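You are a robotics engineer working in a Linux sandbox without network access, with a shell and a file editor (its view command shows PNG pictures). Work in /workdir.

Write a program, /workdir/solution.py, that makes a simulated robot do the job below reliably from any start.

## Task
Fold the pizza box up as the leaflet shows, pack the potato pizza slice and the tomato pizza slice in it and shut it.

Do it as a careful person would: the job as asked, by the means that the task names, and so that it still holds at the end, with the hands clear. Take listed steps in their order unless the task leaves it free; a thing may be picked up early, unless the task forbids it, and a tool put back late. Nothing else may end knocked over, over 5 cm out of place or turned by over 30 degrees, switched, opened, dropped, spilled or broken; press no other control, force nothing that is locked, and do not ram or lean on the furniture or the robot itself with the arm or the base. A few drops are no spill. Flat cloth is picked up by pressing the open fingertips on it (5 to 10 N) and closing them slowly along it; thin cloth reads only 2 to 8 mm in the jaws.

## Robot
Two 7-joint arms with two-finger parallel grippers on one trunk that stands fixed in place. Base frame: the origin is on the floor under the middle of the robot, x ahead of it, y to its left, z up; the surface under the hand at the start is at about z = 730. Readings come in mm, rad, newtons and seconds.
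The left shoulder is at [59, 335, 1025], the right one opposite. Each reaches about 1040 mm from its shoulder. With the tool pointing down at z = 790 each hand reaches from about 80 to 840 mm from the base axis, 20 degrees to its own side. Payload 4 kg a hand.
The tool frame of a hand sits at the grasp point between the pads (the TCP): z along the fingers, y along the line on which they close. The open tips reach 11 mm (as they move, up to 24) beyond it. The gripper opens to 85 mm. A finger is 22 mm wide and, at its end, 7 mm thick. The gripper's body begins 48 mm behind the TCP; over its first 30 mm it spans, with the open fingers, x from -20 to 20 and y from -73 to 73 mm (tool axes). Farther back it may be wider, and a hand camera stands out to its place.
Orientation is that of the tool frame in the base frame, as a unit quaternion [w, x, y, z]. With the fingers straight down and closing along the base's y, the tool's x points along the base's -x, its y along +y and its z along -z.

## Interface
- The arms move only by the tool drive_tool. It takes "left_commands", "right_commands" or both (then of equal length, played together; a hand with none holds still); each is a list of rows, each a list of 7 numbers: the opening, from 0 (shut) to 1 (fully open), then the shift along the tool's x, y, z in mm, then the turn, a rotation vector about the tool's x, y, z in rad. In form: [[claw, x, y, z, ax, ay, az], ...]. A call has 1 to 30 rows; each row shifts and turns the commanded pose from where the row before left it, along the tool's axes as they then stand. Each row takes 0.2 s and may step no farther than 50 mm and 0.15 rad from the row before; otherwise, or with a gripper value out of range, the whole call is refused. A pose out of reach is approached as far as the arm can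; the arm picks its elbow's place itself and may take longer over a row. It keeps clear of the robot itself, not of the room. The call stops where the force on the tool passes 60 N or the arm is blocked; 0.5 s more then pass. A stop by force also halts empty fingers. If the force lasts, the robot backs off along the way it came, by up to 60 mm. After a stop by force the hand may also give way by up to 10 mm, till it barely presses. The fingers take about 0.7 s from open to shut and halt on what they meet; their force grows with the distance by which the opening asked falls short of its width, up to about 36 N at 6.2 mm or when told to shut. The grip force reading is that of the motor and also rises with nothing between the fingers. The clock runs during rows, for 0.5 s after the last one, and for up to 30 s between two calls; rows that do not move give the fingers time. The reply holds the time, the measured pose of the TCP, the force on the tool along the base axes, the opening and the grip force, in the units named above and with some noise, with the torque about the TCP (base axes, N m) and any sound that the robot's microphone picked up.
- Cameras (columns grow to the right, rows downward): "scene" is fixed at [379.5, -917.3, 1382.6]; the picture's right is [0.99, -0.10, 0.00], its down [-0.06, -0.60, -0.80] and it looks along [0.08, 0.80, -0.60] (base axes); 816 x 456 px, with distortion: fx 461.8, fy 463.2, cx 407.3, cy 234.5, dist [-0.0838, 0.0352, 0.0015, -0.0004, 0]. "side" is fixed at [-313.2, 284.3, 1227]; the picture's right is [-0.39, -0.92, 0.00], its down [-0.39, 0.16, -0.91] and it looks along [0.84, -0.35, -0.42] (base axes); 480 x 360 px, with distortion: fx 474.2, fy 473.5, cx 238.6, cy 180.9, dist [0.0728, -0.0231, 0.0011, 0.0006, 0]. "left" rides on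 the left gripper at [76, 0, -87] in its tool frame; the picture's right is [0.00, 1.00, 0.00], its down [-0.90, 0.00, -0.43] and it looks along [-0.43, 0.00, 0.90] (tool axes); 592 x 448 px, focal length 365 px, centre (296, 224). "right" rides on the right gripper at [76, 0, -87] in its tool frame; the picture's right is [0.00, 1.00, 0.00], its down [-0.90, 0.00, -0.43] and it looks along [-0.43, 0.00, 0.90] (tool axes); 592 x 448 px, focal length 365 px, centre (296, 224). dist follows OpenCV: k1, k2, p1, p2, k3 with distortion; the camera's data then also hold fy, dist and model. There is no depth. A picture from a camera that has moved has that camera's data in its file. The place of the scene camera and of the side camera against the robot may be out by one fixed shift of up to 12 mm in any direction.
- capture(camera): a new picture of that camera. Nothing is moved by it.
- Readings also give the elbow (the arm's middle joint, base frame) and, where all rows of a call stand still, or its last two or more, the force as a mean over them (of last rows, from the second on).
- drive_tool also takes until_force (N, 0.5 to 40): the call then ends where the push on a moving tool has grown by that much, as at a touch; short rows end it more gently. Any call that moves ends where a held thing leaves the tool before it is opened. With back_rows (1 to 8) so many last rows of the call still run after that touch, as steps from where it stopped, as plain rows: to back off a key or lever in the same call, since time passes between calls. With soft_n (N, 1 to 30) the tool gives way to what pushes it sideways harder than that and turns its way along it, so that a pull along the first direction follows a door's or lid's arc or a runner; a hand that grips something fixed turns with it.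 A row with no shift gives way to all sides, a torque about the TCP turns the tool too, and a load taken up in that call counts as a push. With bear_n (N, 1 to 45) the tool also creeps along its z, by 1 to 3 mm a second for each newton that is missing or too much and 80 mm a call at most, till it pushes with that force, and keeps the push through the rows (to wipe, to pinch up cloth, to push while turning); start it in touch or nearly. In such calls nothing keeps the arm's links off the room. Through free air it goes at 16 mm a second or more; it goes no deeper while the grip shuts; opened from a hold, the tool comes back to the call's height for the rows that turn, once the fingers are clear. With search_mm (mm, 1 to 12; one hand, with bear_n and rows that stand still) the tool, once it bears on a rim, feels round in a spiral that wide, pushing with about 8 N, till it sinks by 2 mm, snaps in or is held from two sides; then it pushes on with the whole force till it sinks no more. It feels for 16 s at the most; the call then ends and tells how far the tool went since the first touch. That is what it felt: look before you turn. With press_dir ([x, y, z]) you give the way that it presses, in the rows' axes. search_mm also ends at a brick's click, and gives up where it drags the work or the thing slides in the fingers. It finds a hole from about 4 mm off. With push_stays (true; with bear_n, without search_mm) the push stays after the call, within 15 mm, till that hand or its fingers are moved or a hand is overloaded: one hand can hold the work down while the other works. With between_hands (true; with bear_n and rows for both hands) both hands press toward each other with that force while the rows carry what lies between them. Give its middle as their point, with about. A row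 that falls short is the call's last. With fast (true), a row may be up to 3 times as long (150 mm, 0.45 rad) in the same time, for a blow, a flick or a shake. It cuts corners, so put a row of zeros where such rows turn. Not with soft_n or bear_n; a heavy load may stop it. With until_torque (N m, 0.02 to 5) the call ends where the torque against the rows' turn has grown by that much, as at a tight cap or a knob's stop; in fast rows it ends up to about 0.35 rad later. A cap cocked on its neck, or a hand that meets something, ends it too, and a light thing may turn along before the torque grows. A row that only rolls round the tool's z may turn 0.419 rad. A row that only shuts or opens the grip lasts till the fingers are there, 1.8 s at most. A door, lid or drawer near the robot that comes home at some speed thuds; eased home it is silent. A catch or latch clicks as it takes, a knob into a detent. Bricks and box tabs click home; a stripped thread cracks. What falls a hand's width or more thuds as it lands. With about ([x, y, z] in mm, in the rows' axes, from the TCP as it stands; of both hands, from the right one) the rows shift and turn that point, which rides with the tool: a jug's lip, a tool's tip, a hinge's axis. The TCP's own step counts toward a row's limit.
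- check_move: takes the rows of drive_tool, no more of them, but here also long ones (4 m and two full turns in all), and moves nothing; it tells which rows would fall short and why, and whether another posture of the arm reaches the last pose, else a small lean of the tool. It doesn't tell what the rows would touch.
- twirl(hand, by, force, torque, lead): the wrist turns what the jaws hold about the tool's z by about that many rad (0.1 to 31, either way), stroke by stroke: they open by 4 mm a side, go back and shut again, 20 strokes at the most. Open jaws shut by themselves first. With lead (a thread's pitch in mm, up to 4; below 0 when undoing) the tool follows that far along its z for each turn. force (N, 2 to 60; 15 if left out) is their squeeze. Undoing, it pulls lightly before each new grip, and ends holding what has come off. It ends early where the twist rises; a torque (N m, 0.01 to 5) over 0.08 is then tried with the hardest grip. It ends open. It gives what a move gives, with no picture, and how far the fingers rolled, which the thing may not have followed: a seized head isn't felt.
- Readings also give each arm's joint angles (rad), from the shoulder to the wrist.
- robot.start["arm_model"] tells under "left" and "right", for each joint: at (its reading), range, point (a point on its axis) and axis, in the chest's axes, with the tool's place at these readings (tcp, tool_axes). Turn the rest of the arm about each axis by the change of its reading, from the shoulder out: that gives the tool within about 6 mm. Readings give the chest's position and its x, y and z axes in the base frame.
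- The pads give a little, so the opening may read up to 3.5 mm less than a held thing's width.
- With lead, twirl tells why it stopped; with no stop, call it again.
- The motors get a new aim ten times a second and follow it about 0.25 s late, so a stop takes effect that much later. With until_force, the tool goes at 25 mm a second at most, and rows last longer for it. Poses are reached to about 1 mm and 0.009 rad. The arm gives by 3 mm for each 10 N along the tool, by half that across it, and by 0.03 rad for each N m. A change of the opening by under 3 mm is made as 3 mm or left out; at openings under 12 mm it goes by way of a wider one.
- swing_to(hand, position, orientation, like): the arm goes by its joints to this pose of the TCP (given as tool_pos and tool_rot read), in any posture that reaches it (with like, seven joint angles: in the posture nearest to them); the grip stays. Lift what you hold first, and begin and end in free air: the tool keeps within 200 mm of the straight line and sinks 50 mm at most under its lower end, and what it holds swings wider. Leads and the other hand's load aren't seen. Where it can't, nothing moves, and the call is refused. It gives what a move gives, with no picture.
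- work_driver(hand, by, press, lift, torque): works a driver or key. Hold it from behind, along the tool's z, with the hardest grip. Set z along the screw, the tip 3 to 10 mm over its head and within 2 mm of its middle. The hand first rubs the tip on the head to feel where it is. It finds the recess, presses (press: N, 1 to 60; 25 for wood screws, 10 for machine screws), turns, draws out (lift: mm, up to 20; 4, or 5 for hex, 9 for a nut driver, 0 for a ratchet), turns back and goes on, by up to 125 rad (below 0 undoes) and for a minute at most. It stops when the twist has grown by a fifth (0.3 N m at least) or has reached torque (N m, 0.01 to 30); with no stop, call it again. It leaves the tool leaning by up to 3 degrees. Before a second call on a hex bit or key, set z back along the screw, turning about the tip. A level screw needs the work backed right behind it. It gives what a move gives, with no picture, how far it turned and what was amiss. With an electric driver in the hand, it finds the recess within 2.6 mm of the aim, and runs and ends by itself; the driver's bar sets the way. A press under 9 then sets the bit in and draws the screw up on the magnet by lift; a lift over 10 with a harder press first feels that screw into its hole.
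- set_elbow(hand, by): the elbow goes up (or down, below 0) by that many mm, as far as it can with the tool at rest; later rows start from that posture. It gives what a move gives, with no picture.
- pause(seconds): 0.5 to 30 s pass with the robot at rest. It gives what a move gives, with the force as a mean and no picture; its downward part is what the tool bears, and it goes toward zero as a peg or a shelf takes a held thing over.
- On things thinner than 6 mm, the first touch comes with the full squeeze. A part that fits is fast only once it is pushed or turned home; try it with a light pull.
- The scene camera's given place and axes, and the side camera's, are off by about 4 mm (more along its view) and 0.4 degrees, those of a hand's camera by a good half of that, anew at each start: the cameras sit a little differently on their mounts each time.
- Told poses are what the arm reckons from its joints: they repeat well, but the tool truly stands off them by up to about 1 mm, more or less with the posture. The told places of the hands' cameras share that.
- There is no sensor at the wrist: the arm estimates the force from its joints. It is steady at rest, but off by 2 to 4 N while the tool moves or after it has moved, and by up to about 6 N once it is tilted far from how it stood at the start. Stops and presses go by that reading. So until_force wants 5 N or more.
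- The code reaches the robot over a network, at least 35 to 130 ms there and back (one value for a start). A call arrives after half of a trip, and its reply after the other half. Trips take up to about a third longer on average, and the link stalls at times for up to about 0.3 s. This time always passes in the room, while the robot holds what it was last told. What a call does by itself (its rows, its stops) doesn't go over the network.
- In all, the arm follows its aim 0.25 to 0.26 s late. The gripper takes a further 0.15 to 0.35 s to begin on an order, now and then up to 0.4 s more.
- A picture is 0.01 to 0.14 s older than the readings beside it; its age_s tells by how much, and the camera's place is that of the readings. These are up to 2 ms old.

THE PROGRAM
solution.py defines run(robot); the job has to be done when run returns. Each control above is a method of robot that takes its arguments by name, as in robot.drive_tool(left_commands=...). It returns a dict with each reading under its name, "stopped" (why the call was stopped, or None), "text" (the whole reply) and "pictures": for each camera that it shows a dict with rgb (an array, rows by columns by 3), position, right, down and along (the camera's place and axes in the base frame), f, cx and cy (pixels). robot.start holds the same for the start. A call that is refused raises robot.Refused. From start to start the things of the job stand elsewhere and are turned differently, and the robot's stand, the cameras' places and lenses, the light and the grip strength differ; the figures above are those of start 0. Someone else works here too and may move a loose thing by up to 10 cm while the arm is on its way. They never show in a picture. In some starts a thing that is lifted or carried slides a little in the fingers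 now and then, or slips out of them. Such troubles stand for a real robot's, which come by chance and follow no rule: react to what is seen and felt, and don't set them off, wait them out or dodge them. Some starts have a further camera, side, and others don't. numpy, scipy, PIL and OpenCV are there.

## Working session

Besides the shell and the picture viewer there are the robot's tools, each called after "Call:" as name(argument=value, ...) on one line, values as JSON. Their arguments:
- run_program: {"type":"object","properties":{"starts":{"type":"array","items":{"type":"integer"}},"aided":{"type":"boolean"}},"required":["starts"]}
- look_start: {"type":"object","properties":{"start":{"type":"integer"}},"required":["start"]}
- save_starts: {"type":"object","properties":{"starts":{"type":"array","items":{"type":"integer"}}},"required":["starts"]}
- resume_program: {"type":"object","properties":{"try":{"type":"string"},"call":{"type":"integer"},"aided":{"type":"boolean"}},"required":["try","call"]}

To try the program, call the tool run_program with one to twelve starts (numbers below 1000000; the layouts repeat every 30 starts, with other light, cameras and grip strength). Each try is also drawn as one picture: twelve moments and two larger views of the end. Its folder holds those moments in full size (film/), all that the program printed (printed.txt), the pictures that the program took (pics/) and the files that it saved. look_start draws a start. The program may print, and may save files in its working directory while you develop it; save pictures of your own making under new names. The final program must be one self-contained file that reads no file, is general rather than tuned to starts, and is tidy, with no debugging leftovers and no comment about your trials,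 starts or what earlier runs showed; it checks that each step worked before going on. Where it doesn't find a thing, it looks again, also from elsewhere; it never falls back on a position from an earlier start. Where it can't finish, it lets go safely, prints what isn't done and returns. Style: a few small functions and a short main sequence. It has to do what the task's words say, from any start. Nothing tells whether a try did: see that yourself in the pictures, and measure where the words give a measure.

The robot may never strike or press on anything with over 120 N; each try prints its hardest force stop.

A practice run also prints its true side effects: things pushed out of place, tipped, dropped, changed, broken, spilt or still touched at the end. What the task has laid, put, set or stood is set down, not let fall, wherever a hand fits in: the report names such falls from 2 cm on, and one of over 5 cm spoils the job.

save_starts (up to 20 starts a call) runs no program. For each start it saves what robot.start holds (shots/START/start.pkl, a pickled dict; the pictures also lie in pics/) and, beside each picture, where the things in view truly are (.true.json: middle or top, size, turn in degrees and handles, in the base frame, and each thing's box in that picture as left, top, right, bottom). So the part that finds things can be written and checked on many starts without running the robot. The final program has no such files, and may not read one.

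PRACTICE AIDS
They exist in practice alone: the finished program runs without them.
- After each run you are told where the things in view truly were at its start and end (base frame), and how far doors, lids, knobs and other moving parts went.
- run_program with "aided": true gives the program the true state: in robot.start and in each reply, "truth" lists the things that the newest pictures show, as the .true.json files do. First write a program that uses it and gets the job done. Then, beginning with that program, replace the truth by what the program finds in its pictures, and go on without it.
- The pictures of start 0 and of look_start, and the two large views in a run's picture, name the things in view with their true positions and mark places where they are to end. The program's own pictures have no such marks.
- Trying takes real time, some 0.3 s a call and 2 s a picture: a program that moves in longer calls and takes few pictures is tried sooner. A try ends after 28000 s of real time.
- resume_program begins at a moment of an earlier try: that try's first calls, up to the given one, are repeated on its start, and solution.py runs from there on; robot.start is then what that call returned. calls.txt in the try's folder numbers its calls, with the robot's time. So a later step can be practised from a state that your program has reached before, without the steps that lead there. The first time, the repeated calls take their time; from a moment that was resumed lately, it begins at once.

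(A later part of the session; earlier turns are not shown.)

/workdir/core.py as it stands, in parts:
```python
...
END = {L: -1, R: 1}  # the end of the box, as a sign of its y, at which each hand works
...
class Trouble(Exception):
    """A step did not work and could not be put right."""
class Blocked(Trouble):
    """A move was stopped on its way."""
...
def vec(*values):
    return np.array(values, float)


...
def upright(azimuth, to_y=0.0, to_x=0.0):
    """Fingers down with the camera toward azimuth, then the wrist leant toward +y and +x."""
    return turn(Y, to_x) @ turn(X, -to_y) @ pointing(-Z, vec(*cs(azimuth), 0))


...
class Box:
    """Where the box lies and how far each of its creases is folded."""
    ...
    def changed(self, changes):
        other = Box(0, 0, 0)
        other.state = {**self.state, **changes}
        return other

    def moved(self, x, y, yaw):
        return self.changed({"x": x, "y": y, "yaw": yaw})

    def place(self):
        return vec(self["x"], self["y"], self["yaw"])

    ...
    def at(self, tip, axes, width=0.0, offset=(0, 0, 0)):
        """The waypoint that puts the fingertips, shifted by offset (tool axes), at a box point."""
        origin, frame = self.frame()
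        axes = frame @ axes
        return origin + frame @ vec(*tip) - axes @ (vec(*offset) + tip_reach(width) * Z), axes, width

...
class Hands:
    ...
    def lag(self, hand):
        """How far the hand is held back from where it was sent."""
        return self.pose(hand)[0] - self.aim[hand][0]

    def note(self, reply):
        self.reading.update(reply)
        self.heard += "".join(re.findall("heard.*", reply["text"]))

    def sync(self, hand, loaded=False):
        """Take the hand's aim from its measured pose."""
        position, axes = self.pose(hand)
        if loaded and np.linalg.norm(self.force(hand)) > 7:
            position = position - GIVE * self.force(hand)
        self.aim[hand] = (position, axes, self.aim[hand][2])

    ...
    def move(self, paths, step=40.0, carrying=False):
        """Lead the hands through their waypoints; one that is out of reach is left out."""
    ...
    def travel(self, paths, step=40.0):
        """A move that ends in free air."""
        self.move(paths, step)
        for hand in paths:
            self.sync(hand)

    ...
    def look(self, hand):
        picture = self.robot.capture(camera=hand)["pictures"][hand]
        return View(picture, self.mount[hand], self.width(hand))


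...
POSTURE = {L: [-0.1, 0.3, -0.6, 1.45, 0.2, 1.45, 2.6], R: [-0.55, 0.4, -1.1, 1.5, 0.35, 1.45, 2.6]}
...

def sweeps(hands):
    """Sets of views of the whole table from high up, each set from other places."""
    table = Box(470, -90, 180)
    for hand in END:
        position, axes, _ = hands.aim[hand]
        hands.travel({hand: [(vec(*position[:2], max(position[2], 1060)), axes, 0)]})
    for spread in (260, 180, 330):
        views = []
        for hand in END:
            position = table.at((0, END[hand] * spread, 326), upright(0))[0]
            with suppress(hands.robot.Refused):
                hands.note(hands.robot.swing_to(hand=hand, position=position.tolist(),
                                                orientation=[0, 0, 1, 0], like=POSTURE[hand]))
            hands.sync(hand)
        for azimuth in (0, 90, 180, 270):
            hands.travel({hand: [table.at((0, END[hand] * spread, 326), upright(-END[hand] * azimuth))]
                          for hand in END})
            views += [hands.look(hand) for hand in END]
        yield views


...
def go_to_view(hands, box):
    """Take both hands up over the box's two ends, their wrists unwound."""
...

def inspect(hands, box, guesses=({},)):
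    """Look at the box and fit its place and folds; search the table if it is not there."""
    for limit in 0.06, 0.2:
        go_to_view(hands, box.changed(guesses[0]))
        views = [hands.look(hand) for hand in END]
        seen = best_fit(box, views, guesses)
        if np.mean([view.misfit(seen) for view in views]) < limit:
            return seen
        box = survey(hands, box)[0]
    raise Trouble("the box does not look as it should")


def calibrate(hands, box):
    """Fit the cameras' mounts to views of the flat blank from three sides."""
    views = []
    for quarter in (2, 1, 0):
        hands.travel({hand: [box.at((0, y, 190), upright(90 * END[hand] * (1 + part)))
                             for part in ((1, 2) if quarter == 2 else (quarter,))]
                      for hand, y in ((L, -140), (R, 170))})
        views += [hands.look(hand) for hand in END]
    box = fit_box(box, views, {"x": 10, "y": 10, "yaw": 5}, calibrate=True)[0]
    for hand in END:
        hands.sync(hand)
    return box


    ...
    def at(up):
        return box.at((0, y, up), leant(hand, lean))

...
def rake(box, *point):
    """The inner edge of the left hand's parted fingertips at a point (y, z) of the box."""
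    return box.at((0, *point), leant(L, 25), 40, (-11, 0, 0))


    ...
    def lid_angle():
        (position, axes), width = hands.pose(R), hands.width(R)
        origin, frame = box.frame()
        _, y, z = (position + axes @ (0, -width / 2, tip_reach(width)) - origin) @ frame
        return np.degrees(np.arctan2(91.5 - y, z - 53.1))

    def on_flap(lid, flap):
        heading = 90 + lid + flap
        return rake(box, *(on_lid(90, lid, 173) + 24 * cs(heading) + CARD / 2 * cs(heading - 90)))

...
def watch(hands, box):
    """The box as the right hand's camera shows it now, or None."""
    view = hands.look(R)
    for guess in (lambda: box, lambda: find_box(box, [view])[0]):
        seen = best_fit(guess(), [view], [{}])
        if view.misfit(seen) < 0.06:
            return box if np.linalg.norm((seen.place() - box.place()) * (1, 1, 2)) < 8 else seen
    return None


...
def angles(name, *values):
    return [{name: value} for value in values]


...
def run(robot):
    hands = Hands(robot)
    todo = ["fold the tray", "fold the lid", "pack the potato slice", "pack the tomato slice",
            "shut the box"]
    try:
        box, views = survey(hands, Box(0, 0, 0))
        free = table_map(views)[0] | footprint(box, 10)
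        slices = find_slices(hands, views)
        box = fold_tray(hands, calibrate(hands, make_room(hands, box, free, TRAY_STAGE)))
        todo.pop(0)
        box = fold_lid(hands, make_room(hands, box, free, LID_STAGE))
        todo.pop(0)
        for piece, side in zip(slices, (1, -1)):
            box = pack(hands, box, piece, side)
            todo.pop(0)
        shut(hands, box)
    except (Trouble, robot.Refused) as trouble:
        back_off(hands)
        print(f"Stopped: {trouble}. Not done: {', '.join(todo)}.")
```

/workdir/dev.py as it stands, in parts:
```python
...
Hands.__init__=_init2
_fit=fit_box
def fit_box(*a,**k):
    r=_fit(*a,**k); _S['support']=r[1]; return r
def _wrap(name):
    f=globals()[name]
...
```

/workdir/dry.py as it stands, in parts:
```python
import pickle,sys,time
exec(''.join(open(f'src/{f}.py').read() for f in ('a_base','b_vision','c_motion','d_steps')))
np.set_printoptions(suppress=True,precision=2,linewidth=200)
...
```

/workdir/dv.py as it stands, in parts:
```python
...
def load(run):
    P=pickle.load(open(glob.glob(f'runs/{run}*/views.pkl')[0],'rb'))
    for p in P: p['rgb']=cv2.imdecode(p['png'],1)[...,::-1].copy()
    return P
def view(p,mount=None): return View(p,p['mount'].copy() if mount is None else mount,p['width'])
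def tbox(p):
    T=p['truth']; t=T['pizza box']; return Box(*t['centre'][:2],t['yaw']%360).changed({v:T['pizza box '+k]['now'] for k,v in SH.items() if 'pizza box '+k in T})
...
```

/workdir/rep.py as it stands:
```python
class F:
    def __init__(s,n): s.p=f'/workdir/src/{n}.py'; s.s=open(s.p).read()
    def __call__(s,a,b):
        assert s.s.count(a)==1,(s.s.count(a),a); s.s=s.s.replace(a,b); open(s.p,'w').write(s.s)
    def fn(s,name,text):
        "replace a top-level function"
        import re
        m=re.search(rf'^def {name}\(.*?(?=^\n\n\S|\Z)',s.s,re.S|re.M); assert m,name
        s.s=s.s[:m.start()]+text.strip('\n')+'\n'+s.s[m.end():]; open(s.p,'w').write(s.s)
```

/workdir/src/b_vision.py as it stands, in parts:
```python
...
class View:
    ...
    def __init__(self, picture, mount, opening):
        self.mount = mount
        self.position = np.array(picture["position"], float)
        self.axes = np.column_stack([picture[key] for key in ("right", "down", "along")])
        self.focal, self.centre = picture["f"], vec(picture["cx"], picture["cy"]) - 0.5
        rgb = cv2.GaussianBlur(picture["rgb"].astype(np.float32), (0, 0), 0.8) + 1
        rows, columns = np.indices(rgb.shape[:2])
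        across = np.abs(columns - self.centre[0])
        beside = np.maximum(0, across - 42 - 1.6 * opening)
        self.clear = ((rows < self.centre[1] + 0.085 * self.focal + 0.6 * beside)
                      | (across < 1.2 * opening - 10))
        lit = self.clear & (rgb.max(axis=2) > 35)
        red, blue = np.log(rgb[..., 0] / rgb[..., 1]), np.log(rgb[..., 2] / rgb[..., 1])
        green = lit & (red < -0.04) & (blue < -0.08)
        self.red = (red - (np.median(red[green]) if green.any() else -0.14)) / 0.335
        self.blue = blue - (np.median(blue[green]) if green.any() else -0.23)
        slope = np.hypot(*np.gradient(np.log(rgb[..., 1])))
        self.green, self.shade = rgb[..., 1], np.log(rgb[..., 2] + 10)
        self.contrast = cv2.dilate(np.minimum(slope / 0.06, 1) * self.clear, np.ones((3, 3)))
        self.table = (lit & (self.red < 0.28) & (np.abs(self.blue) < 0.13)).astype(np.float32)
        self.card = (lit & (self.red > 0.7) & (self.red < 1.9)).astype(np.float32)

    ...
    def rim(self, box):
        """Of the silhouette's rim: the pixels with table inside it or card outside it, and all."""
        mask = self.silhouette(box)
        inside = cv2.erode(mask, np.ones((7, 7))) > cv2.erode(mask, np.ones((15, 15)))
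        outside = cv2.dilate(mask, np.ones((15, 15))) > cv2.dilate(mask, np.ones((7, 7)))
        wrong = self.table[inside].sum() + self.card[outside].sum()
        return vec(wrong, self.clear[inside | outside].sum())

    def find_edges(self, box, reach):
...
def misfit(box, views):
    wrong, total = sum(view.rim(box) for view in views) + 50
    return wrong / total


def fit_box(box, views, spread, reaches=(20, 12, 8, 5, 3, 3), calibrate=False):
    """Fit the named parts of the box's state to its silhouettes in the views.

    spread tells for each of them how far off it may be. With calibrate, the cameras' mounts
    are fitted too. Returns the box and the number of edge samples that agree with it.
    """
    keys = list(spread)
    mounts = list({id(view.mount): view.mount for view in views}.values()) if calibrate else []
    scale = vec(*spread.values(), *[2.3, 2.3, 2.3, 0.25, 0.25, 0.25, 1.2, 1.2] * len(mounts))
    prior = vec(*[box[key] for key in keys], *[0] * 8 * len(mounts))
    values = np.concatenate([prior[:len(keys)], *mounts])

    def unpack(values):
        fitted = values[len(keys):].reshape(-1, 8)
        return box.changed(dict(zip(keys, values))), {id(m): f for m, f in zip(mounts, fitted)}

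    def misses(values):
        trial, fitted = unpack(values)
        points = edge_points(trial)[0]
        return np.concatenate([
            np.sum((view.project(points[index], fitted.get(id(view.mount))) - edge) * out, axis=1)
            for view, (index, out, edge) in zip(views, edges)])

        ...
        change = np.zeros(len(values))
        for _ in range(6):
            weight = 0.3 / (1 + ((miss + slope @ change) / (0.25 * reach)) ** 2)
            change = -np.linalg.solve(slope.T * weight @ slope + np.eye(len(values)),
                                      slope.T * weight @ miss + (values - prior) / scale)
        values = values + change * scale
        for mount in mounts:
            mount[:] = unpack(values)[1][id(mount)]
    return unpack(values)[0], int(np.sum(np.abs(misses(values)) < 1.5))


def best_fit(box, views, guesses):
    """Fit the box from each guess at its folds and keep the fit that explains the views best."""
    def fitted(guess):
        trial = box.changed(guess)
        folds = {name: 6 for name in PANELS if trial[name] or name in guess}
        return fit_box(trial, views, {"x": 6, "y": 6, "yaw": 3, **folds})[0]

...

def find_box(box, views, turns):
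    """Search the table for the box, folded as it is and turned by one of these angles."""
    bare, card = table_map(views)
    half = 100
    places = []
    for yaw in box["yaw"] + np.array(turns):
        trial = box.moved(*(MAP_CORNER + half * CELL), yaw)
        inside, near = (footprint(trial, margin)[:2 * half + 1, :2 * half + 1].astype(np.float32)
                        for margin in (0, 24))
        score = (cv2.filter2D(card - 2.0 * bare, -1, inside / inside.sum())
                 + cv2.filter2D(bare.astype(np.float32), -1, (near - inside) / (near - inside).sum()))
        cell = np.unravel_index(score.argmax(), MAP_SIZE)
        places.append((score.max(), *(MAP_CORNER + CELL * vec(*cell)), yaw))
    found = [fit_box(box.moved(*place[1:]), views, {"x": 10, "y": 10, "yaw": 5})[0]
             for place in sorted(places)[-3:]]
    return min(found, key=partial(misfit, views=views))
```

View /workdir/v/m.png

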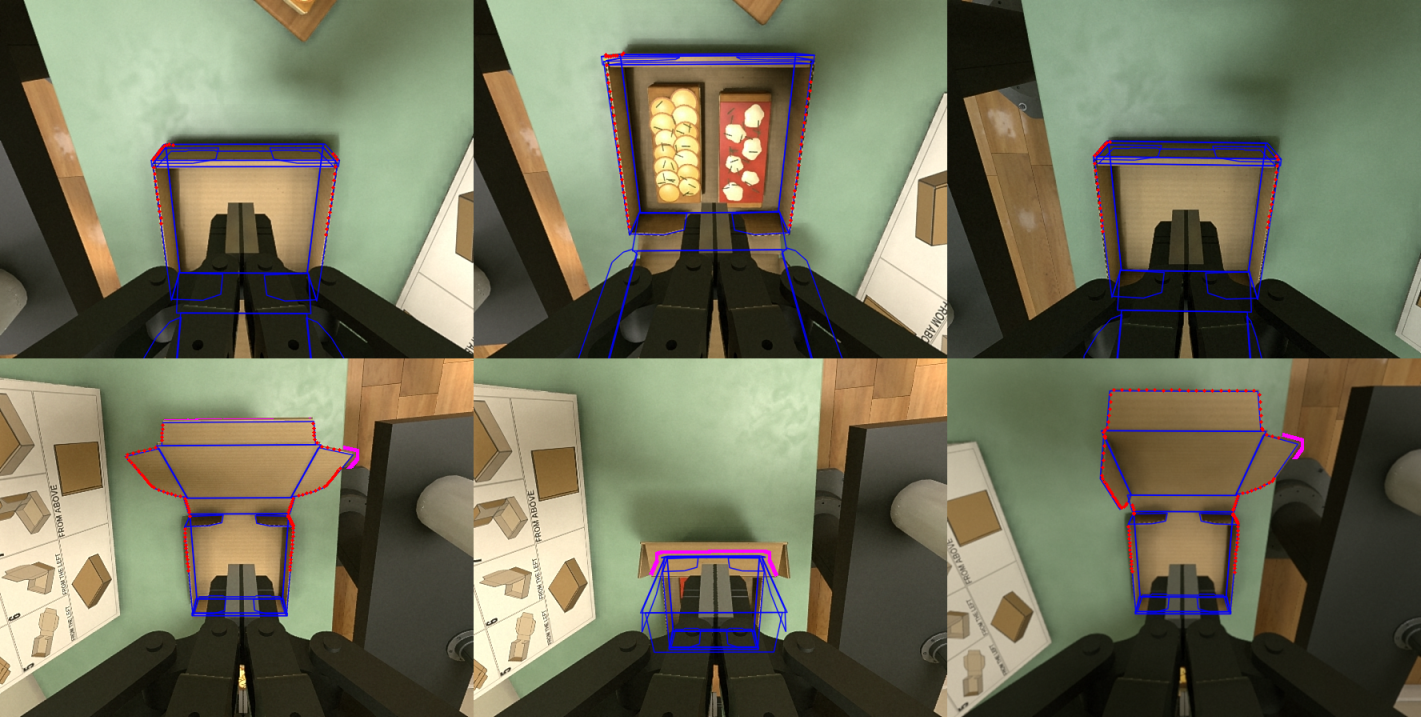

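```bash
cd /workdir && python3 - <<'E'
from rep import F
b=F('b_vision')
b('''        """Of the silhouette's rim: the pixels with table inside it or card outside it, and all."""
''','''        """Of the silhouette's rim over the table: how many pixels speak against it and for it."""
        extent = np.zeros(self.clear.shape, np.uint8)
        if self.table.any():
            cv2.fillConvexPoly(extent, cv2.convexHull(cv2.findNonZero(self.table)), 1)
''')
b('''        wrong = self.table[inside].sum() + self.card[outside].sum()
        return vec(wrong, self.clear[inside | outside].sum())
''','''        card = self.card * extent
        return vec(self.table[inside].sum() + card[outside].sum(),
                   self.table[outside].sum() + card[inside].sum())
''')
b('''    wrong, total = sum(view.rim(box) for view in views) + 50
    return wrong / total
''','''    wrong, right = sum(view.rim(box) for view in views) + (30, 0)
    return wrong / (wrong + right)
''')
b('''        self.table = (lit & (self.red < 0.28) & (np.abs(self.blue) < 0.13)).astype(np.float32)
''','''        self.table = (lit & (self.red < 0.28) & (np.abs(self.blue) < 0.13)).astype(np.float32)
''')
b('''def find_box(box, views, turns):
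    """Search the table for the box, folded as it is and turned by one of these angles."""''','''def find_box(box, views, turns=range(-48, 49, 4)):
    """Search the table for the box, folded as it is and turned by one of these angles."""''')
c=F('c2_look')
c.fn('sweeps','''
def sweeps(hands):
    """Sets of views of the whole table from high up, each set from other places."""
    table = Box(470, -90, 180)
    for spread in (260, 200, 310):
        views = []
        hands.travel({hand: [(vec(*position[:2], max(position[2], 1060)), axes, 0)]
                      for hand, (position, axes, _) in hands.aim.items()})
        for hand in END:
            position = table.at((0, END[hand] * spread, 326), upright(0))[0]
            with suppress(hands.robot.Refused):
                hands.note(hands.robot.swing_to(hand=hand, position=position.tolist(),
                                                orientation=[0, 0, 1, 0], like=POSTURE[hand]))
            hands.sync(hand)
        for azimuth in (0, 90, 180, 270):
            hands.travel({hand: [table.at((0, END[hand] * spread, 326), upright(-END[hand] * azimuth))]
                          for hand in END})
            views += [hands.look(hand) for hand in END]
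        yield views
''')
c.fn('survey','''
def survey(hands):
    """Search the table for the flat blank; the box and the views that show it."""
    for views in sweeps(hands):
        box = find_box(Box(0, 0, 0), views, range(0, 360, 4))
        if misfit(box, views) < 0.15:
            return fit_mounts(hands, box, views), views
    raise Trouble("the box is nowhere to be seen")
''')
c.fn('inspect','''
def inspect(hands, box, guesses=({},)):
    """Look at the box and fit its place and folds; search the table if it is not there."""
    wide_views = sweeps(hands)
    for limit in 0.06, 0.1, 0.15, 0.2:
        go_to_view(hands, box.changed(guesses[0]))
        views = [hands.look(hand) for hand in END]
        seen = best_fit(box, views, guesses)
        if misfit(seen, views) < limit:
            return seen
        views = next(wide_views, views)
        seen = min((best_fit(find_box(box.changed(guess), views), views, [guess]) for guess in guesses),
                   key=partial(misfit, views=views))
        if misfit(seen, views) < 0.3:
            box = box.moved(*seen.place())
    raise Trouble("the box does not look as it should")
''')
c('''    box = fit_box(box, views, {"x": 10, "y": 10, "yaw": 5}, calibrate=True)[0]
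    for hand in END:
        hands.sync(hand)
    return box
''','''    return fit_mounts(hands, box, views)
''')
c('''def survey(hands):''','''def fit_mounts(hands, box, views):
    """Fit the box's place together with how the cameras sit on their mounts."""
    box = fit_box(box, views, {"x": 10, "y": 10, "yaw": 5}, calibrate=True)
    for hand in END:
        hands.sync(hand)
    return box


def survey(hands):''')
b('''    are fitted too. Returns the box and the number of edge samples that agree with it.
''','''    are fitted too.
''')
b("    return unpack(values)[0], int(np.sum(np.abs(misses(values)) < 1.5))","    return unpack(values)[0]")
b('''{"x": 6, "y": 6, "yaw": 3, **folds})[0]''','''{"x": 6, "y": 6, "yaw": 3, **folds})''')
b('''{"x": 10, "y": 10, "yaw": 5})[0]
             for place''','''{"x": 10, "y": 10, "yaw": 5})
             for place''')
e=F('e_slices')
e('''    view = hands.look(R)
    for guess in (lambda: box, lambda: find_box(box, [view])[0]):
        seen = best_fit(guess(), [view], [{}])
        if view.misfit(seen) < 0.06:''','''    views = [hands.look(R)]
    for guess in (lambda: box, lambda: find_box(box, views)):
        seen = best_fit(guess(), views, [{}])
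        if misfit(seen, views) < 0.07:''')
F('f_main')("survey(hands, Box(0, 0, 0))","survey(hands)")
s=open('dev.py').read()
s=s.replace('''_fit=fit_box
def fit_box(*a,**k):
    r=_fit(*a,**k); _S['support']=r[1]; return r
''','''_mis=misfit
def misfit(*a,**k):
    r=_mis(*a,**k); _S['support']=f'{r:.3f}'; return r
_S['support']=''
''').replace(" sup {_S"," mis {_S")
open('dev.py','w').write(s)
E
./build final; cat > t10.py <<'E'
from dv import *
import time
from multiprocessing import Pool
def one(run):
    P=load(run); out=[]; i=0; o=run+':'
    while i<len(P)-1:
        by=P[i]['by']; n={'inspect':2,'sweeps':8,'watch':1}.get(by)
        if not n or any(p['by']!=by for p in P[i:i+n]): i+=1; continue
        vs=[view(p) for p in P[i:i+n]]; t=tbox(P[i+n-1])
        if i==0 and by=='sweeps': s=find_box(Box(0,0,0),vs,range(0,360,4)); w=s.moved(*(s.place()+(0,0,180)))
        else: s=best_fit(t,vs,[{}]); w=best_fit(t.moved(*(t.place()+(40,30,8))),vs,[{}])
        o+=f" {i}{by[0]} {misfit(s,vs):.3f}/{misfit(w,vs):.2f}"; i+=n
    return o
with Pool(2) as p: print('\n'.join(p.map(one,[f'056_start{s}' for s in (33,35,42,44,50,55)]+['063'])))
E
time python3 t10.py
```

```text
1273 core.py
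056_start33: 0s 0.020/0.29 8i 0.008/0.49 10i 0.002/0.49 18i 0.002/0.47 20i 0.002/0.48 22i 0.003/0.51 24i 0.002/0.49 26i 0.003/0.49 28i 0.003/0.48 30i 0.003/0.50 32i 0.003/0.49 34i 0.003/0.49 36i 0.022/0.47 38i 0.030/0.49 40s 0.068/0.07 48s 0.012/0.06 56s 0.006/0.48
056_start35: 0s 0.025/0.22 8i 0.005/0.44 10i 0.004/0.44 12i 0.009/0.47 20i 0.002/0.45 22i 0.002/0.46 24i 0.002/0.43 26i 0.003/0.44 28i 0.003/0.45 30i 0.384/0.45 32s 0.479/0.48 40s 0.484/0.47 48s 0.437/0.19
056_start42: 0s 0.009/0.24 8i 0.062/0.46 10i 0.067/0.46 12s 0.017/0.03 20i 0.059/0.46 28i 0.002/0.49 30i 0.002/0.51 32i 0.002/0.48 34i 0.002/0.48 36i 0.003/0.49 38i 0.003/0.50 40i 0.003/0.49 42i 0.003/0.49 44i 0.032/0.48 46i 0.039/0.50 48s 0.003/0.00 56s 0.002/0.00 64s 0.012/0.15 72i 0.004/0.48 74s 0.004/0.00 82s 0.002/0.00 90s 0.014/0.43
056_start44: 0s 0.021/0.24 8i 0.008/0.46 10i 0.008/0.46 18i 0.002/0.46 20i 0.002/0.50 22i 0.002/0.45 24i 0.002/0.48 26i 0.003/0.46 28i 0.003/0.51 30i 0.003/0.49 32i 0.003/0.49 34i 0.026/0.49 36i 0.027/0.51 38i 0.003/0.51 40i 0.003/0.52 44w 0.005/0.55 45i 0.003/0.52 50w 0.005/0.55 51i 0.003/0.52 54i 0.136/0.54 56s 0.054/0.40 64i 0.010/0.52 66s 0.054/0.42
056_start50: 0s 0.001/0.29 8i 0.002/0.49 10i 0.002/0.45 12i 0.002/0.48 20i 0.002/0.48 22i 0.002/0.49 24i 0.002/0.48 26i 0.002/0.48
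056_start55: 0s 0.001/0.28 8i 0.002/0.44 16i 0.002/0.49 18i 0.002/0.45 20i 0.002/0.50 22i 0.002/0.46 24i 0.002/0.44 26i 0.003/0.50 28i 0.003/0.44 30i 0.003/0.50 32i 0.003/0.47 34i 0.003/0.49 36i 0.003/0.50 38i 0.003/0.50 42w 0.005/0.52 43i 0.003/0.51 48w 0.005/0.53 49i 0.003/0.51 52i 0.005/0.31
063: 0i 0.026/0.49 2i 0.003/0.49 4i 0.003/0.49 6i 0.005/0.35 8i 0.005/0.35
real	0m33.919s
user	1m3.073s
sys	0m0.582s
```

```bash
cd /workdir && python3 - <<'E'
from rep import F
b=F('b_vision')
b('''        extent = np.zeros(self.clear.shape, np.uint8)
        if self.table.any():
            cv2.fillConvexPoly(extent, cv2.convexHull(cv2.findNonZero(self.table)), 1)
''','''        extent, table = np.zeros(self.clear.shape, np.uint8), cv2.erode(self.table, np.ones((9, 9)))
        if table.any():
            cv2.fillConvexPoly(extent, cv2.convexHull(cv2.findNonZero(table)), 1)
''')
E
./build final; sed -i 's/(33,35,42,44,50,55)/(33,42,44)/' t10.py; python3 t10.py
```

```text
1273 core.py
056_start33: 0s 0.002/0.27 8i 0.002/0.49 10i 0.002/0.49 18i 0.002/0.47 20i 0.002/0.48 22i 0.003/0.51 24i 0.002/0.49 26i 0.003/0.49 28i 0.003/0.48 30i 0.003/0.50 32i 0.003/0.49 34i 0.003/0.49 36i 0.003/0.47 38i 0.003/0.49 40s 0.001/0.00 48s 0.001/0.05 56s 0.001/0.48
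056_start42: 0s 0.009/0.24 8i 0.062/0.45 10i 0.067/0.46 12s 0.017/0.03 20i 0.059/0.46 28i 0.002/0.49 30i 0.002/0.51 32i 0.002/0.48 34i 0.002/0.48 36i 0.003/0.49 38i 0.003/0.50 40i 0.003/0.49 42i 0.003/0.49 44i 0.003/0.48 46i 0.003/0.50 48s 0.001/0.00 56s 0.001/0.00 64s 0.001/0.14 72i 0.004/0.48 74s 0.001/0.00 82s 0.001/0.00 90s 0.001/0.43
056_start44: 0s 0.021/0.24 8i 0.008/0.46 10i 0.008/0.46 18i 0.002/0.46 20i 0.002/0.50 22i 0.002/0.45 24i 0.002/0.48 26i 0.003/0.46 28i 0.003/0.51 30i 0.003/0.49 32i 0.003/0.49 34i 0.003/0.49 36i 0.003/0.51 38i 0.003/0.51 40i 0.003/0.52 44w 0.005/0.55 45i 0.003/0.52 50w 0.005/0.55 51i 0.003/0.52 54i 0.136/0.54 56s 0.013/0.40 64i 0.011/0.52 66s 0.013/0.42
063: 0i 0.003/0.49 2i 0.003/0.49 4i 0.003/0.49 6i 0.005/0.35 8i 0.005/0.35
```

```bash
cd /workdir && python3 - <<'E'
from rep import F
c=F('c_motion')
c('''    def note(self, reply):''','''    def check_arrived(self, hand, what):
        if np.linalg.norm(self.lag(hand)) > 16:
            raise Blocked(what)

    def note(self, reply):''')
d=F('d_steps')
d('''    if np.linalg.norm(hands.lag(L)) > 16:
        raise Blocked("the inner wall is caught")
''','''    hands.check_arrived(L, "the inner wall is caught")
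''')
d('''for stage in stages]}, 10)
''','''for stage in stages]}, 10)
    hands.check_arrived(R, "the lid is caught")
''')
d('''    hands.travel({L: [rake(box, -125, 45), rake(box, -125, 105)]})
    hands.move({L: [on_flap(lid_angle(), flap) for flap in (55, 70, 85, 100, 108)]}, 6)''','''    hands.travel({L: [rake(box, -128, 45), rake(box, -128, 145)]})
    hands.move({L: [on_flap(lid_angle(), flap) for flap in np.linspace(box["flap"] - 15, 108, 6)]}, 8)''')
E
./build
```

```text
1277 core.py
```

Call:
run_program(starts=[60,61,63,64,66,67,68,69,70,72,73,74], aided=true)

```text
start 60: the program ran to its end; ended at 611 s after 283 calls; force stops 0; side effects: none; picture: runs/064_start60/film.png
truly, at the start (base frame, mm): pizza box middle [398.0, -179.0, 731.0], turned -149.0 degrees; potato pizza slice middle [396.0, 178.0, 754.0], turned -45.0 degrees; pizza box inside top [399.0, -180.0, 733.0], turned -149.0 degrees; tomato pizza slice middle [457.0, 112.0, 754.0], turned -50.0 degrees; small serving board middle [427.0, 145.0, 736.0], turned -47.0 degrees; pizza box left back ear middle [554.0, -220.0, 731.0], turned to 0.0 degrees (shut 90.0, open 0.0); pizza box back wall middle [459.0, -278.0, 731.0], turned to -0.0 degrees (shut 90.0, open 0.0); pizza box left side middle [494.0, -121.0, 731.0], turned to 0.0 degrees (shut 90.0, open 0.0); pizza box leaflet middle [751.0, -258.0, 863.0], turned -73.0 degrees; pizza box left lid wing middle [605.0, -324.0, 731.0], turned to 0.0 degrees (shut 90.0, open 0.0); pizza box lid middle [517.0, -374.0, 731.0], turned to 0.0 degrees (shut 90.0, open 0.0); pizza box right back ear middle [363.0, -336.0, 731.0], turned to 0.0 degrees (shut 90.0, open 0.0); pizza box right side middle [303.0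, -237.0, 731.0], turned to 0.0 degrees (shut 90.0, open 0.0); pizza box right lid wing middle [432.0, -429.0, 731.0], turned to 0.0 degrees (shut 90.0, open 0.0); pizza box front wall middle [337.0, -79.0, 731.0], turned to -0.0 degrees (shut 90.0, open 0.0); pizza box left front ear middle [432.0, -20.0, 731.0], turned to -0.0 degrees (shut 90.0, open 0.0)
truly, at the end (base frame, mm): pizza box middle [431.0, -236.0, 731.0], turned 177.0 degrees; potato pizza slice middle [396.0, -241.0, 745.0], turned -3.0 degrees; pizza box inside top [430.0, -238.0, 733.0], turned 177.0 degrees; tomato pizza slice middle [466.0, -241.0, 745.0], turned -3.0 degrees; pizza box wall top middle [435.0, -147.0, 782.0], turned to 87.8 degrees (shut 90.0, open 0.0); pizza box front wall middle [435.0, -144.0, 757.0], turned to 89.4 degrees (shut 90.0, open 0.0); pizza box inner wall middle [435.0, -151.0, 757.0], turned to 91.6 degrees (shut 90.0, open 0.0); pizza box lid flap middle [435.0, -156.0, 754.0], turned to 84.9 degrees (shut 90.0, open 0.0); pizza box left front ear middle [492.0, -151.0, 757.0], turned to 89.6 degrees (shut 90.0, open 0.0); pizza box right front ear middle [378.0, -145.0, 757.0], turned to 89.6 degrees (shut 90.0, open 0.0); pizza box lid middle [430.0, -243.0, 778.0], turned to 94.6 degrees (shut 90.0, open 0.0); pizza box left lid wing middle [513.0, -245.0, 759.0], turned to 87.9 degrees (shut 90.0, open 0.0); pizza box right lid wing middle [348.0, -236.0, 759.0], turned to 87.9 degrees (shut 90.0, open 0.0); pizza box left side middle [517.0, -240.0, 757.0], turned to 89.6 degrees (shut 90.0, open 0.0); pizza box right side middle [344.0, -231.0, 757.0], turned to 89.6 degrees (shut 90.0, open 0.0); pizza box back wall middle [426.0, -328.0, 757.0],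 turned to 87.6 degrees (shut 90.0, open 0.0)
truly, parts that move: pizza box left back ear turns from 90 (shut) to 0 (open) degrees: 0 at the start, -15.7 to 163.4 on the way, 89.5 at the end; pizza box back wall turns from 90 (shut) to 0 (open) degrees: -0 at the start, -1.4 to 90.6 on the way, 87.6 at the end; pizza box left side turns from 90 (shut) to 0 (open) degrees: 0 at the start, 0 to 142.3 on the way, 89.6 at the end; pizza box left lid wing turns from 90 (shut) to 0 (open) degrees: 0 at the start, 0 to 146.5 on the way, 87.9 at the end; pizza box lid turns from 90 (shut) to 0 (open) degrees: 0 at the start, -0.1 to 94.6 on the way, 94.6 at the end; pizza box right back ear turns from 90 (shut) to 0 (open) degrees: 0 at the start, -16.8 to 164.4 on the way, 89.5 at the end; pizza box right side turns from 90 (shut) to 0 (open) degrees: 0 at the start, 0 to 142.7 on the way, 89.6 at the end; pizza box right lid wing turns from 90 (shut) to 0 (open) degrees: 0 at the start, 0 to 145.2 on the way, 87.9 at the end

start 61: the program ran to its end; ended at 601 s after 276 calls; force stops 0; side effects: none; picture: runs/064_start61/film.png
truly, at the start (base frame, mm): pizza box middle [367.0, -233.0, 731.0], turned 175.0 degrees; potato pizza slice middle [443.0, 205.0, 754.0], turned -77.0 degrees; pizza box inside top [366.0, -235.0, 733.0], turned 175.0 degrees; tomato pizza slice middle [461.0, 117.0, 754.0], turned -82.0 degrees; pizza box left back ear middle [468.0, -358.0, 731.0], turned to 0.0 degrees (shut 90.0, open 0.0); pizza box left side middle [478.0, -242.0, 731.0], turned to 0.0 degrees (shut 90.0, open 0.0); pizza box leaflet middle [732.0, -265.0, 863.0], turned -82.0 degrees; pizza box left lid wing middle [449.0, -472.0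, 731.0], turned to 0.0 degrees (shut 90.0, open 0.0); pizza box back wall middle [357.0, -350.0, 731.0], turned to -0.0 degrees (shut 90.0, open 0.0); pizza box lid middle [348.0, -461.0, 731.0], turned to 0.0 degrees (shut 90.0, open 0.0); small serving board middle [452.0, 161.0, 736.0], turned -79.0 degrees; pizza box left front ear middle [487.0, -125.0, 731.0], turned to -0.0 degrees (shut 90.0, open 0.0); pizza box front wall middle [376.0, -117.0, 731.0], turned to -0.0 degrees (shut 90.0, open 0.0); pizza box right back ear middle [246.0, -340.0, 731.0], turned to 0.0 degrees (shut 90.0, open 0.0); pizza box lid flap middle [339.0, -567.0, 731.0], turned to 0.0 degrees (shut 90.0, open 0.0); pizza box inner wall middle [381.0, -61.0, 731.0], turned to 0.0 degrees (shut 90.0, open 0.0)
truly, at the end (base frame, mm): pizza box middle [427.0, -237.0, 731.0], turned 175.0 degrees; potato pizza slice middle [391.0, -235.0, 745.0], turned -6.0 degrees; pizza box inside top [426.0, -238.0, 733.0], turned 175.0 degrees; tomato pizza slice middle [462.0, -244.0, 745.0], turned -6.0 degrees; pizza box wall top middle [435.0, -149.0, 782.0], turned to 87.1 degrees (shut 90.0, open 0.0); pizza box front wall middle [435.0, -145.0, 757.0], turned to 89.4 degrees (shut 90.0, open 0.0); pizza box inner wall middle [434.0, -152.0, 757.0], turned to 92.3 degrees (shut 90.0, open 0.0); pizza box lid flap middle [434.0, -157.0, 755.0], turned to 85.1 degrees (shut 90.0, open 0.0); pizza box left front ear middle [492.0, -154.0, 757.0], turned to 89.6 degrees (shut 90.0, open 0.0); pizza box right front ear middle [377.0, -143.0, 757.0], turned to 89.6 degrees (shut 90.0, open 0.0); pizza box lid middle [426.0, -244.0, 779.0], turned to 94.3 degrees (shut 90.0, open 0.0); pizza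 box left lid wing middle [509.0, -249.0, 759.0], turned to 87.9 degrees (shut 90.0, open 0.0); pizza box right lid wing middle [344.0, -234.0, 759.0], turned to 87.9 degrees (shut 90.0, open 0.0); pizza box left side middle [513.0, -245.0, 757.0], turned to 89.6 degrees (shut 90.0, open 0.0); pizza box right side middle [340.0, -229.0, 757.0], turned to 89.6 degrees (shut 90.0, open 0.0); pizza box back wall middle [418.0, -329.0, 757.0], turned to 87.6 degrees (shut 90.0, open 0.0)
truly, parts that move: pizza box left back ear turns from 90 (shut) to 0 (open) degrees: 0 at the start, -17 to 164.2 on the way, 89.5 at the end; pizza box left side turns from 90 (shut) to 0 (open) degrees: 0 at the start, 0 to 142.7 on the way, 89.6 at the end; pizza box left lid wing turns from 90 (shut) to 0 (open) degrees: 0 at the start, 0 to 144.7 on the way, 87.9 at the end; pizza box back wall turns from 90 (shut) to 0 (open) degrees: -0 at the start, -1.7 to 90.6 on the way, 87.6 at the end; pizza box lid turns from 90 (shut) to 0 (open) degrees: 0 at the start, -0.2 to 94.3 on the way, 94.3 at the end; pizza box left front ear turns from 90 (shut) to 0 (open) degrees: -0 at the start, -17 to 159.7 on the way, 89.6 at the end; pizza box front wall turns from 90 (shut) to 0 (open) degrees: -0 at the start, -0.3 to 90.6 on the way, 89.4 at the end; pizza box right back ear turns from 90 (shut) to 0 (open) degrees: 0 at the start, -17.5 to 162.3 on the way, 89.5 at the end

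start 63: the program ran to its end; ended at 656 s after 311 calls; force stops 2, the hardest at 60 N; side effects: none; picture: runs/064_start63/film.png
truly, at the start (base frame, mm): pizza box middle [419.0, -242.0, 731.0], turned -167.0 degrees; potato pizza slice middle [481.0, 109.0, 754.0], turned 98.0 degrees; pizza box inside top [419.0, -244.0, 733.0], turned -167.0 degrees; tomato pizza slice middle [470.0, 199.0, 754.0], turned 93.0 degrees; pizza box left back ear middle [553.0, -331.0, 731.0], turned to 0.0 degrees (shut 90.0, open 0.0); pizza box back wall middle [444.0, -356.0, 731.0], turned to -0.0 degrees (shut 90.0, open 0.0); pizza box left side middle [527.0, -218.0, 731.0], turned to 0.0 degrees (shut 90.0, open 0.0); pizza box left lid wing middle [569.0, -446.0, 731.0], turned to 0.0 degrees (shut 90.0, open 0.0); small serving board middle [476.0, 154.0, 736.0], turned 96.0 degrees; pizza box lid middle [469.0, -465.0, 731.0], turned to 0.0 degrees (shut 90.0, open 0.0); pizza box right back ear middle [335.0, -380.0, 731.0], turned to 0.0 degrees (shut 90.0, open 0.0); pizza box left front ear middle [501.0, -103.0, 731.0], turned to -0.0 degrees (shut 90.0, open 0.0); pizza box right side middle [310.0, -267.0, 731.0], turned to 0.0 degrees (shut 90.0, open 0.0); pizza box front wall middle [393.0, -128.0, 731.0], turned to -0.0 degrees (shut 90.0, open 0.0); pizza box right lid wing middle [371.0, -491.0, 731.0], turned to 0.0 degrees (shut 90.0, open 0.0); pizza box wall top middle [387.0, -101.0, 731.0], turned to -0.0 degrees (shut 90.0, open 0.0)
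truly, at the end (base frame, mm): pizza box middle [436.0, -172.0, 731.0], turned 179.0 degrees; potato pizza slice middle [401.0, -176.0, 745.0], turned 179.0 degrees; pizza box inside top [436.0, -174.0, 733.0], turned 179.0 degrees; tomato pizza slice middle [472.0, -177.0, 745.0], turned 179.0 degrees; pizza box wall top middle [437.0, -84.0, 782.0], turned to 87.2 degrees (shut 90.0, open 0.0); pizza box front wall middle [437.0, -80.0, 757.0], turned to 89.5 degrees (shut 90.0, open 0.0); pizza box inner wall middle [437.0, -87.0, 757.0], turned to 92.7 degrees (shut 90.0, open 0.0); pizza box lid flap middle [437.0, -92.0, 755.0], turned to 84.5 degrees (shut 90.0, open 0.0); pizza box right front ear middle [379.0, -83.0, 757.0], turned to 89.6 degrees (shut 90.0, open 0.0); pizza box left front ear middle [494.0, -84.0, 757.0], turned to 89.6 degrees (shut 90.0, open 0.0); pizza box lid middle [436.0, -179.0, 779.0], turned to 94.3 degrees (shut 90.0, open 0.0); pizza box right lid wing middle [353.0, -176.0, 759.0], turned to 87.9 degrees (shut 90.0, open 0.0); pizza box left lid wing middle [518.0, -178.0, 759.0], turned to 87.9 degrees (shut 90.0, open 0.0); pizza box right side middle [349.0, -171.0, 757.0], turned to 89.6 degrees (shut 90.0, open 0.0); pizza box left side middle [522.0, -173.0, 757.0], turned to 89.6 degrees (shut 90.0, open 0.0); pizza box back wall middle [435.0, -265.0, 757.0], turned to 87.6 degrees (shut 90.0, open 0.0)
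truly, parts that move: pizza box left back ear turns from 90 (shut) to 0 (open) degrees: 0 at the start, -15.6 to 161.8 on the way, 89.5 at the end; pizza box back wall turns from 90 (shut) to 0 (open) degrees: -0 at the start, -1.1 to 90.5 on the way, 87.6 at the end; pizza box left side turns from 90 (shut) to 0 (open) degrees: 0 at the start, 0 to 142.3 on the way, 89.6 at the end; pizza box left lid wing turns from 90 (shut) to 0 (open) degrees: 0 at the start, 0 to 143.3 on the way, 87.9 at the end; pizza box lid turns from 90 (shut) to 0 (open) degrees: 0 at the start, -0.2 to 94.4 on the way, 94.3 at the end; pizza box right back ear turns from 90 (shut) to 0 (open) degrees: 0 at the start, -16.8 to 162.9 on the way, 89.5 at the end; pizza box left front ear turns from 90 (shut) to 0 (open) degrees: -0 at the start, -15.6 to 161.3 on the way, 89.6 at the end; pizza box right side turns from 90 (shut) to 0 (open) degrees: 0 at the start, 0 to 142.7 on the way, 89.6 at the end

start 64: the program ran to its end; ended at 677 s after 313 calls; force stops 2, the hardest at 60 N; side effects: pizza slice was dropped, not set down; tomato pizza slice was let fall 6 cm into its place; picture: runs/064_start64/film.png
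truly, at the start (base frame, mm): pizza box middle [474.0, -157.0, 731.0], turned -165.0 degrees; potato pizza slice middle [354.0, 201.0, 754.0], turned -65.0 degrees; pizza box inside top [475.0, -159.0, 733.0], turned -165.0 degrees; tomato pizza slice middle [390.0, 119.0, 754.0], turned -70.0 degrees; pizza box back wall middle [505.0, -270.0, 731.0], turned to -0.0 degrees (shut 90.0, open 0.0); pizza box right back ear middle [397.0, -298.0, 731.0], turned to 0.0 degrees (shut 90.0, open 0.0); small serving board middle [372.0, 160.0, 736.0], turned -67.0 degrees; pizza box lid middle [534.0, -377.0, 731.0], turned to 0.0 degrees (shut 90.0, open 0.0); pizza box right side middle [367.0, -186.0, 731.0], turned to 0.0 degrees (shut 90.0, open 0.0); pizza box right lid wing middle [437.0, -407.0, 731.0], turned to 0.0 degrees (shut 90.0, open 0.0); pizza box left back ear middle [612.0, -240.0, 731.0], turned to 0.0 degrees (shut 90.0, open 0.0); pizza box inner wall middle [429.0, 10.0, 731.0], turned to 0.0 degrees (shut 90.0, open 0.0); pizza box leaflet middle [749.0, -226.0, 863.0], turned -79.0 degrees; pizza box left side middle [582.0, -128.0, 731.0], turned to 0.0 degrees (shut 90.0, open 0.0); pizza box left lid wing middle [633.0, -354.0, 731.0], turned to 0.0 degrees (shut 90.0, open 0.0); pizza box wall top middle [437.0, -17.0, 731.0], turned to -0.0 degrees (shut 90.0, open 0.0)
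truly, at the end (base frame, mm): pizza box middle [439.0, -211.0, 731.0], turned 177.0 degrees; potato pizza slice middle [404.0, -214.0, 745.0], turned -2.0 degrees; pizza box inside top [438.0, -213.0, 733.0], turned 177.0 degrees; tomato pizza slice middle [473.0, -218.0, 745.0], turned -2.0 degrees; pizza box wall top middle [442.0, -123.0, 782.0], turned to 87.5 degrees (shut 90.0, open 0.0); pizza box front wall middle [443.0, -119.0, 757.0], turned to 89.4 degrees (shut 90.0, open 0.0); pizza box inner wall middle [442.0, -126.0, 757.0], turned to 91.8 degrees (shut 90.0, open 0.0); pizza box lid flap middle [442.0, -131.0, 754.0], turned to 84.9 degrees (shut 90.0, open 0.0); pizza box right front ear middle [385.0, -120.0, 757.0], turned to 89.6 degrees (shut 90.0, open 0.0); pizza box left front ear middle [500.0, -125.0, 757.0], turned to 89.6 degrees (shut 90.0, open 0.0); pizza box lid middle [438.0, -218.0, 778.0], turned to 94.6 degrees (shut 90.0, open 0.0); pizza box right lid wing middle [356.0, -212.0, 759.0], turned to 87.9 degrees (shut 90.0, open 0.0); pizza box left lid wing middle [521.0, -219.0, 759.0], turned to 87.9 degrees (shut 90.0, open 0.0); pizza box right side middle [352.0, -207.0, 757.0], turned to 89.6 degrees (shut 90.0, open 0.0); pizza box left side middle [525.0, -215.0, 757.0], turned to 89.6 degrees (shut 90.0, open 0.0); pizza box back wall middle [434.0, -304.0, 757.0], turned to 87.6 degrees (shut 90.0, open 0.0)
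truly, parts that move: pizza box back wall turns from 90 (shut) to 0 (open) degrees: -0 at the start, -1.1 to 90.5 on the way, 87.6 at the end; pizza box right back ear turns from 90 (shut) to 0 (open) degrees: 0 at the start, -17.5 to 160.8 on the way, 89.6 at the end; pizza box lid turns from 90 (shut) to 0 (open) degrees: 0 at the start, -0.2 to 94.6 on the way, 94.6 at the end; pizza box right side turns from 90 (shut) to 0 (open) degrees: 0 at the start, 0 to 143 on the way, 89.6 at the end; pizza box right lid wing turns from 90 (shut) to 0 (open) degrees: 0 at the start, -0.1 to 144.5 on the way, 87.9 at the end; pizza box left back ear turns from 90 (shut) to 0 (open) degrees: 0 at the start, -15.3 to 163.9 on the way, 89.6 at the end; pizza box inner wall turns from 90 (shut) to 0 (open) degrees: 0 at the start, 0 to 152.2 on the way, 91.8 at the end; pizza box left side turns from 90 (shut) to 0 (open) degrees: 0 at the start, 0 to 142.2 on the way, 89.6 at the end

start 66: the program ran to its end; ended at 723 s after 302 calls; force stops 1, the hardest at 60 N; side effects: pizza slice broken; pizza slice was dropped, not set down; tomato pizza slice was let fall 16 cm into its place; picture: runs/064_start66/film.png
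truly, at the start (base frame, mm): pizza box middle [377.0, -134.0, 731.0], turned 169.0 degrees; potato pizza slice middle [356.0, 158.0, 754.0], turned 47.0 degrees; pizza box inside top [377.0, -135.0, 733.0], turned 169.0 degrees; tomato pizza slice middle [420.0, 221.0, 754.0], turned 42.0 degrees; small serving board middle [388.0, 190.0, 736.0], turned 45.0 degrees; pizza box left side middle [487.0, -154.0, 731.0], turned to 0.0 degrees (shut 90.0, open 0.0); pizza box inner wall middle [409.0, 37.0, 731.0], turned to 0.0 degrees (shut 90.0, open 0.0); pizza box left front ear middle [508.0, -39.0, 731.0], turned to -0.0 degrees (shut 90.0, open 0.0); pizza box front wall middle [399.0, -19.0, 731.0], turned to -0.0 degrees (shut 90.0, open 0.0); pizza box leaflet middle [698.0, -151.0, 863.0], turned -83.0 degrees; pizza box wall top middle [404.0, 9.0, 731.0], turned to -0.0 degrees (shut 90.0, open 0.0); pizza box left back ear middle [465.0, -268.0, 731.0], turned to 0.0 degrees (shut 90.0, open 0.0); pizza box back wall middle [355.0, -248.0, 731.0], turned to -0.0 degrees (shut 90.0, open 0.0); pizza box right side middle [267.0, -113.0, 731.0], turned to 0.0 degrees (shut 90.0, open 0.0); pizza box right front ear middle [289.0, 3.0, 731.0], turned to -0.0 degrees (shut 90.0, open 0.0); pizza box right back ear middle [246.0, -227.0, 731.0], turned to 0.0 degrees (shut 90.0, open 0.0)
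truly, at the end (base frame, mm): pizza box middle [413.0, -218.0, 731.0], turned 174.0 degrees; potato pizza slice middle [378.0, -216.0, 745.0], turned 174.0 degrees; pizza box inside top [412.0, -220.0, 733.0], turned 174.0 degrees; tomato pizza slice middle [424.0, -74.0, 770.0], turned 162.0 degrees; pizza box lid flap middle [385.0, -478.0, 890.0], turned to 58.7 degrees (shut 90.0, open 0.0); pizza box left lid wing middle [475.0, -416.0, 829.0], turned to 87.4 degrees (shut 90.0, open 0.0); pizza box lid middle [392.0, -417.0, 812.0], turned to 14.3 degrees (shut 90.0, open 0.0); pizza box right lid wing middle [310.0, -398.0, 829.0], turned to 86.8 degrees (shut 90.0, open 0.0); pizza box left back ear middle [462.0, -312.0, 757.0], turned to 90.0 degrees (shut 90.0, open 0.0); pizza box back wall middle [401.0, -331.0, 743.0], turned to 27.4 degrees (shut 90.0, open 0.0); small serving board middle [388.0, 190.0, 736.0], turned 45.0 degrees; pizza box right back ear middle [345.0, -300.0, 757.0], turned to 89.1 degrees (shut 90.0, open 0.0); pizza box left side middle [499.0, -227.0, 757.0], turned to 89.1 degrees (shut 90.0, open 0.0)
truly, parts that move: pizza box left side turns from 90 (shut) to 0 (open) degrees: 0 at the start, 0 to 143 on the way, 89.1 at the end; pizza box inner wall turns from 90 (shut) to 0 (open) degrees: 0 at the start, 0 to 151.8 on the way, 90.5 at the end; pizza box left front ear turns from 90 (shut) to 0 (open) degrees: -0 at the start, -17.7 to 160.6 on the way, 89.6 at the end; pizza box front wall turns from 90 (shut) to 0 (open) degrees: -0 at the start, -0.4 to 90.7 on the way, 89.4 at the end; pizza box wall top turns from 90 (shut) to 0 (open) degrees: -0 at the start, -0.5 to 90.4 on the way, 88.7 at the end; pizza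 box left back ear turns from 90 (shut) to 0 (open) degrees: 0 at the start, -17.7 to 162.2 on the way, 90 at the end; pizza box back wall turns from 90 (shut) to 0 (open) degrees: -0 at the start, -1.9 to 90.5 on the way, 27.4 at the end; pizza box right side turns from 90 (shut) to 0 (open) degrees: 0 at the start, 0 to 144.5 on the way, 89.1 at the end
Stopped: a slice is nowhere to be seen. Not done: pack the tomato slice, shut the box.

start 67: the program ran to its end; ended at 717 s after 324 calls; force stops 2, the hardest at 60 N; side effects: none; picture: runs/064_start67/film.png
truly, at the start (base frame, mm): pizza box middle [433.0, -268.0, 731.0], turned -163.0 degrees; potato pizza slice middle [592.0, 60.0, 754.0], turned 85.0 degrees; pizza box inside top [434.0, -270.0, 733.0], turned -163.0 degrees; tomato pizza slice middle [603.0, 149.0, 754.0], turned 80.0 degrees; pizza box left lid wing middle [598.0, -460.0, 731.0], turned to 0.0 degrees (shut 90.0, open 0.0); pizza box lid middle [499.0, -487.0, 731.0], turned to 0.0 degrees (shut 90.0, open 0.0); pizza box lid flap middle [530.0, -589.0, 731.0], turned to 0.0 degrees (shut 90.0, open 0.0); pizza box left back ear middle [574.0, -347.0, 731.0], turned to 0.0 degrees (shut 90.0, open 0.0); pizza box back wall middle [467.0, -380.0, 731.0], turned to -0.0 degrees (shut 90.0, open 0.0); pizza box right lid wing middle [403.0, -519.0, 731.0], turned to 0.0 degrees (shut 90.0, open 0.0); pizza box leaflet middle [783.0, -299.0, 863.0], turned -78.0 degrees; pizza box right back ear middle [360.0, -412.0, 731.0], turned to 0.0 degrees (shut 90.0, open 0.0); small serving board middle [597.0, 104.0, 736.0], turned 83.0 degrees; pizza box left side middle [540.0, -236.0, 731.0], turned to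 0.0 degrees (shut 90.0, open 0.0); pizza box left front ear middle [506.0, -123.0, 731.0], turned to -0.0 degrees (shut 90.0, open 0.0); pizza box right side middle [326.0, -300.0, 731.0], turned to 0.0 degrees (shut 90.0, open 0.0)
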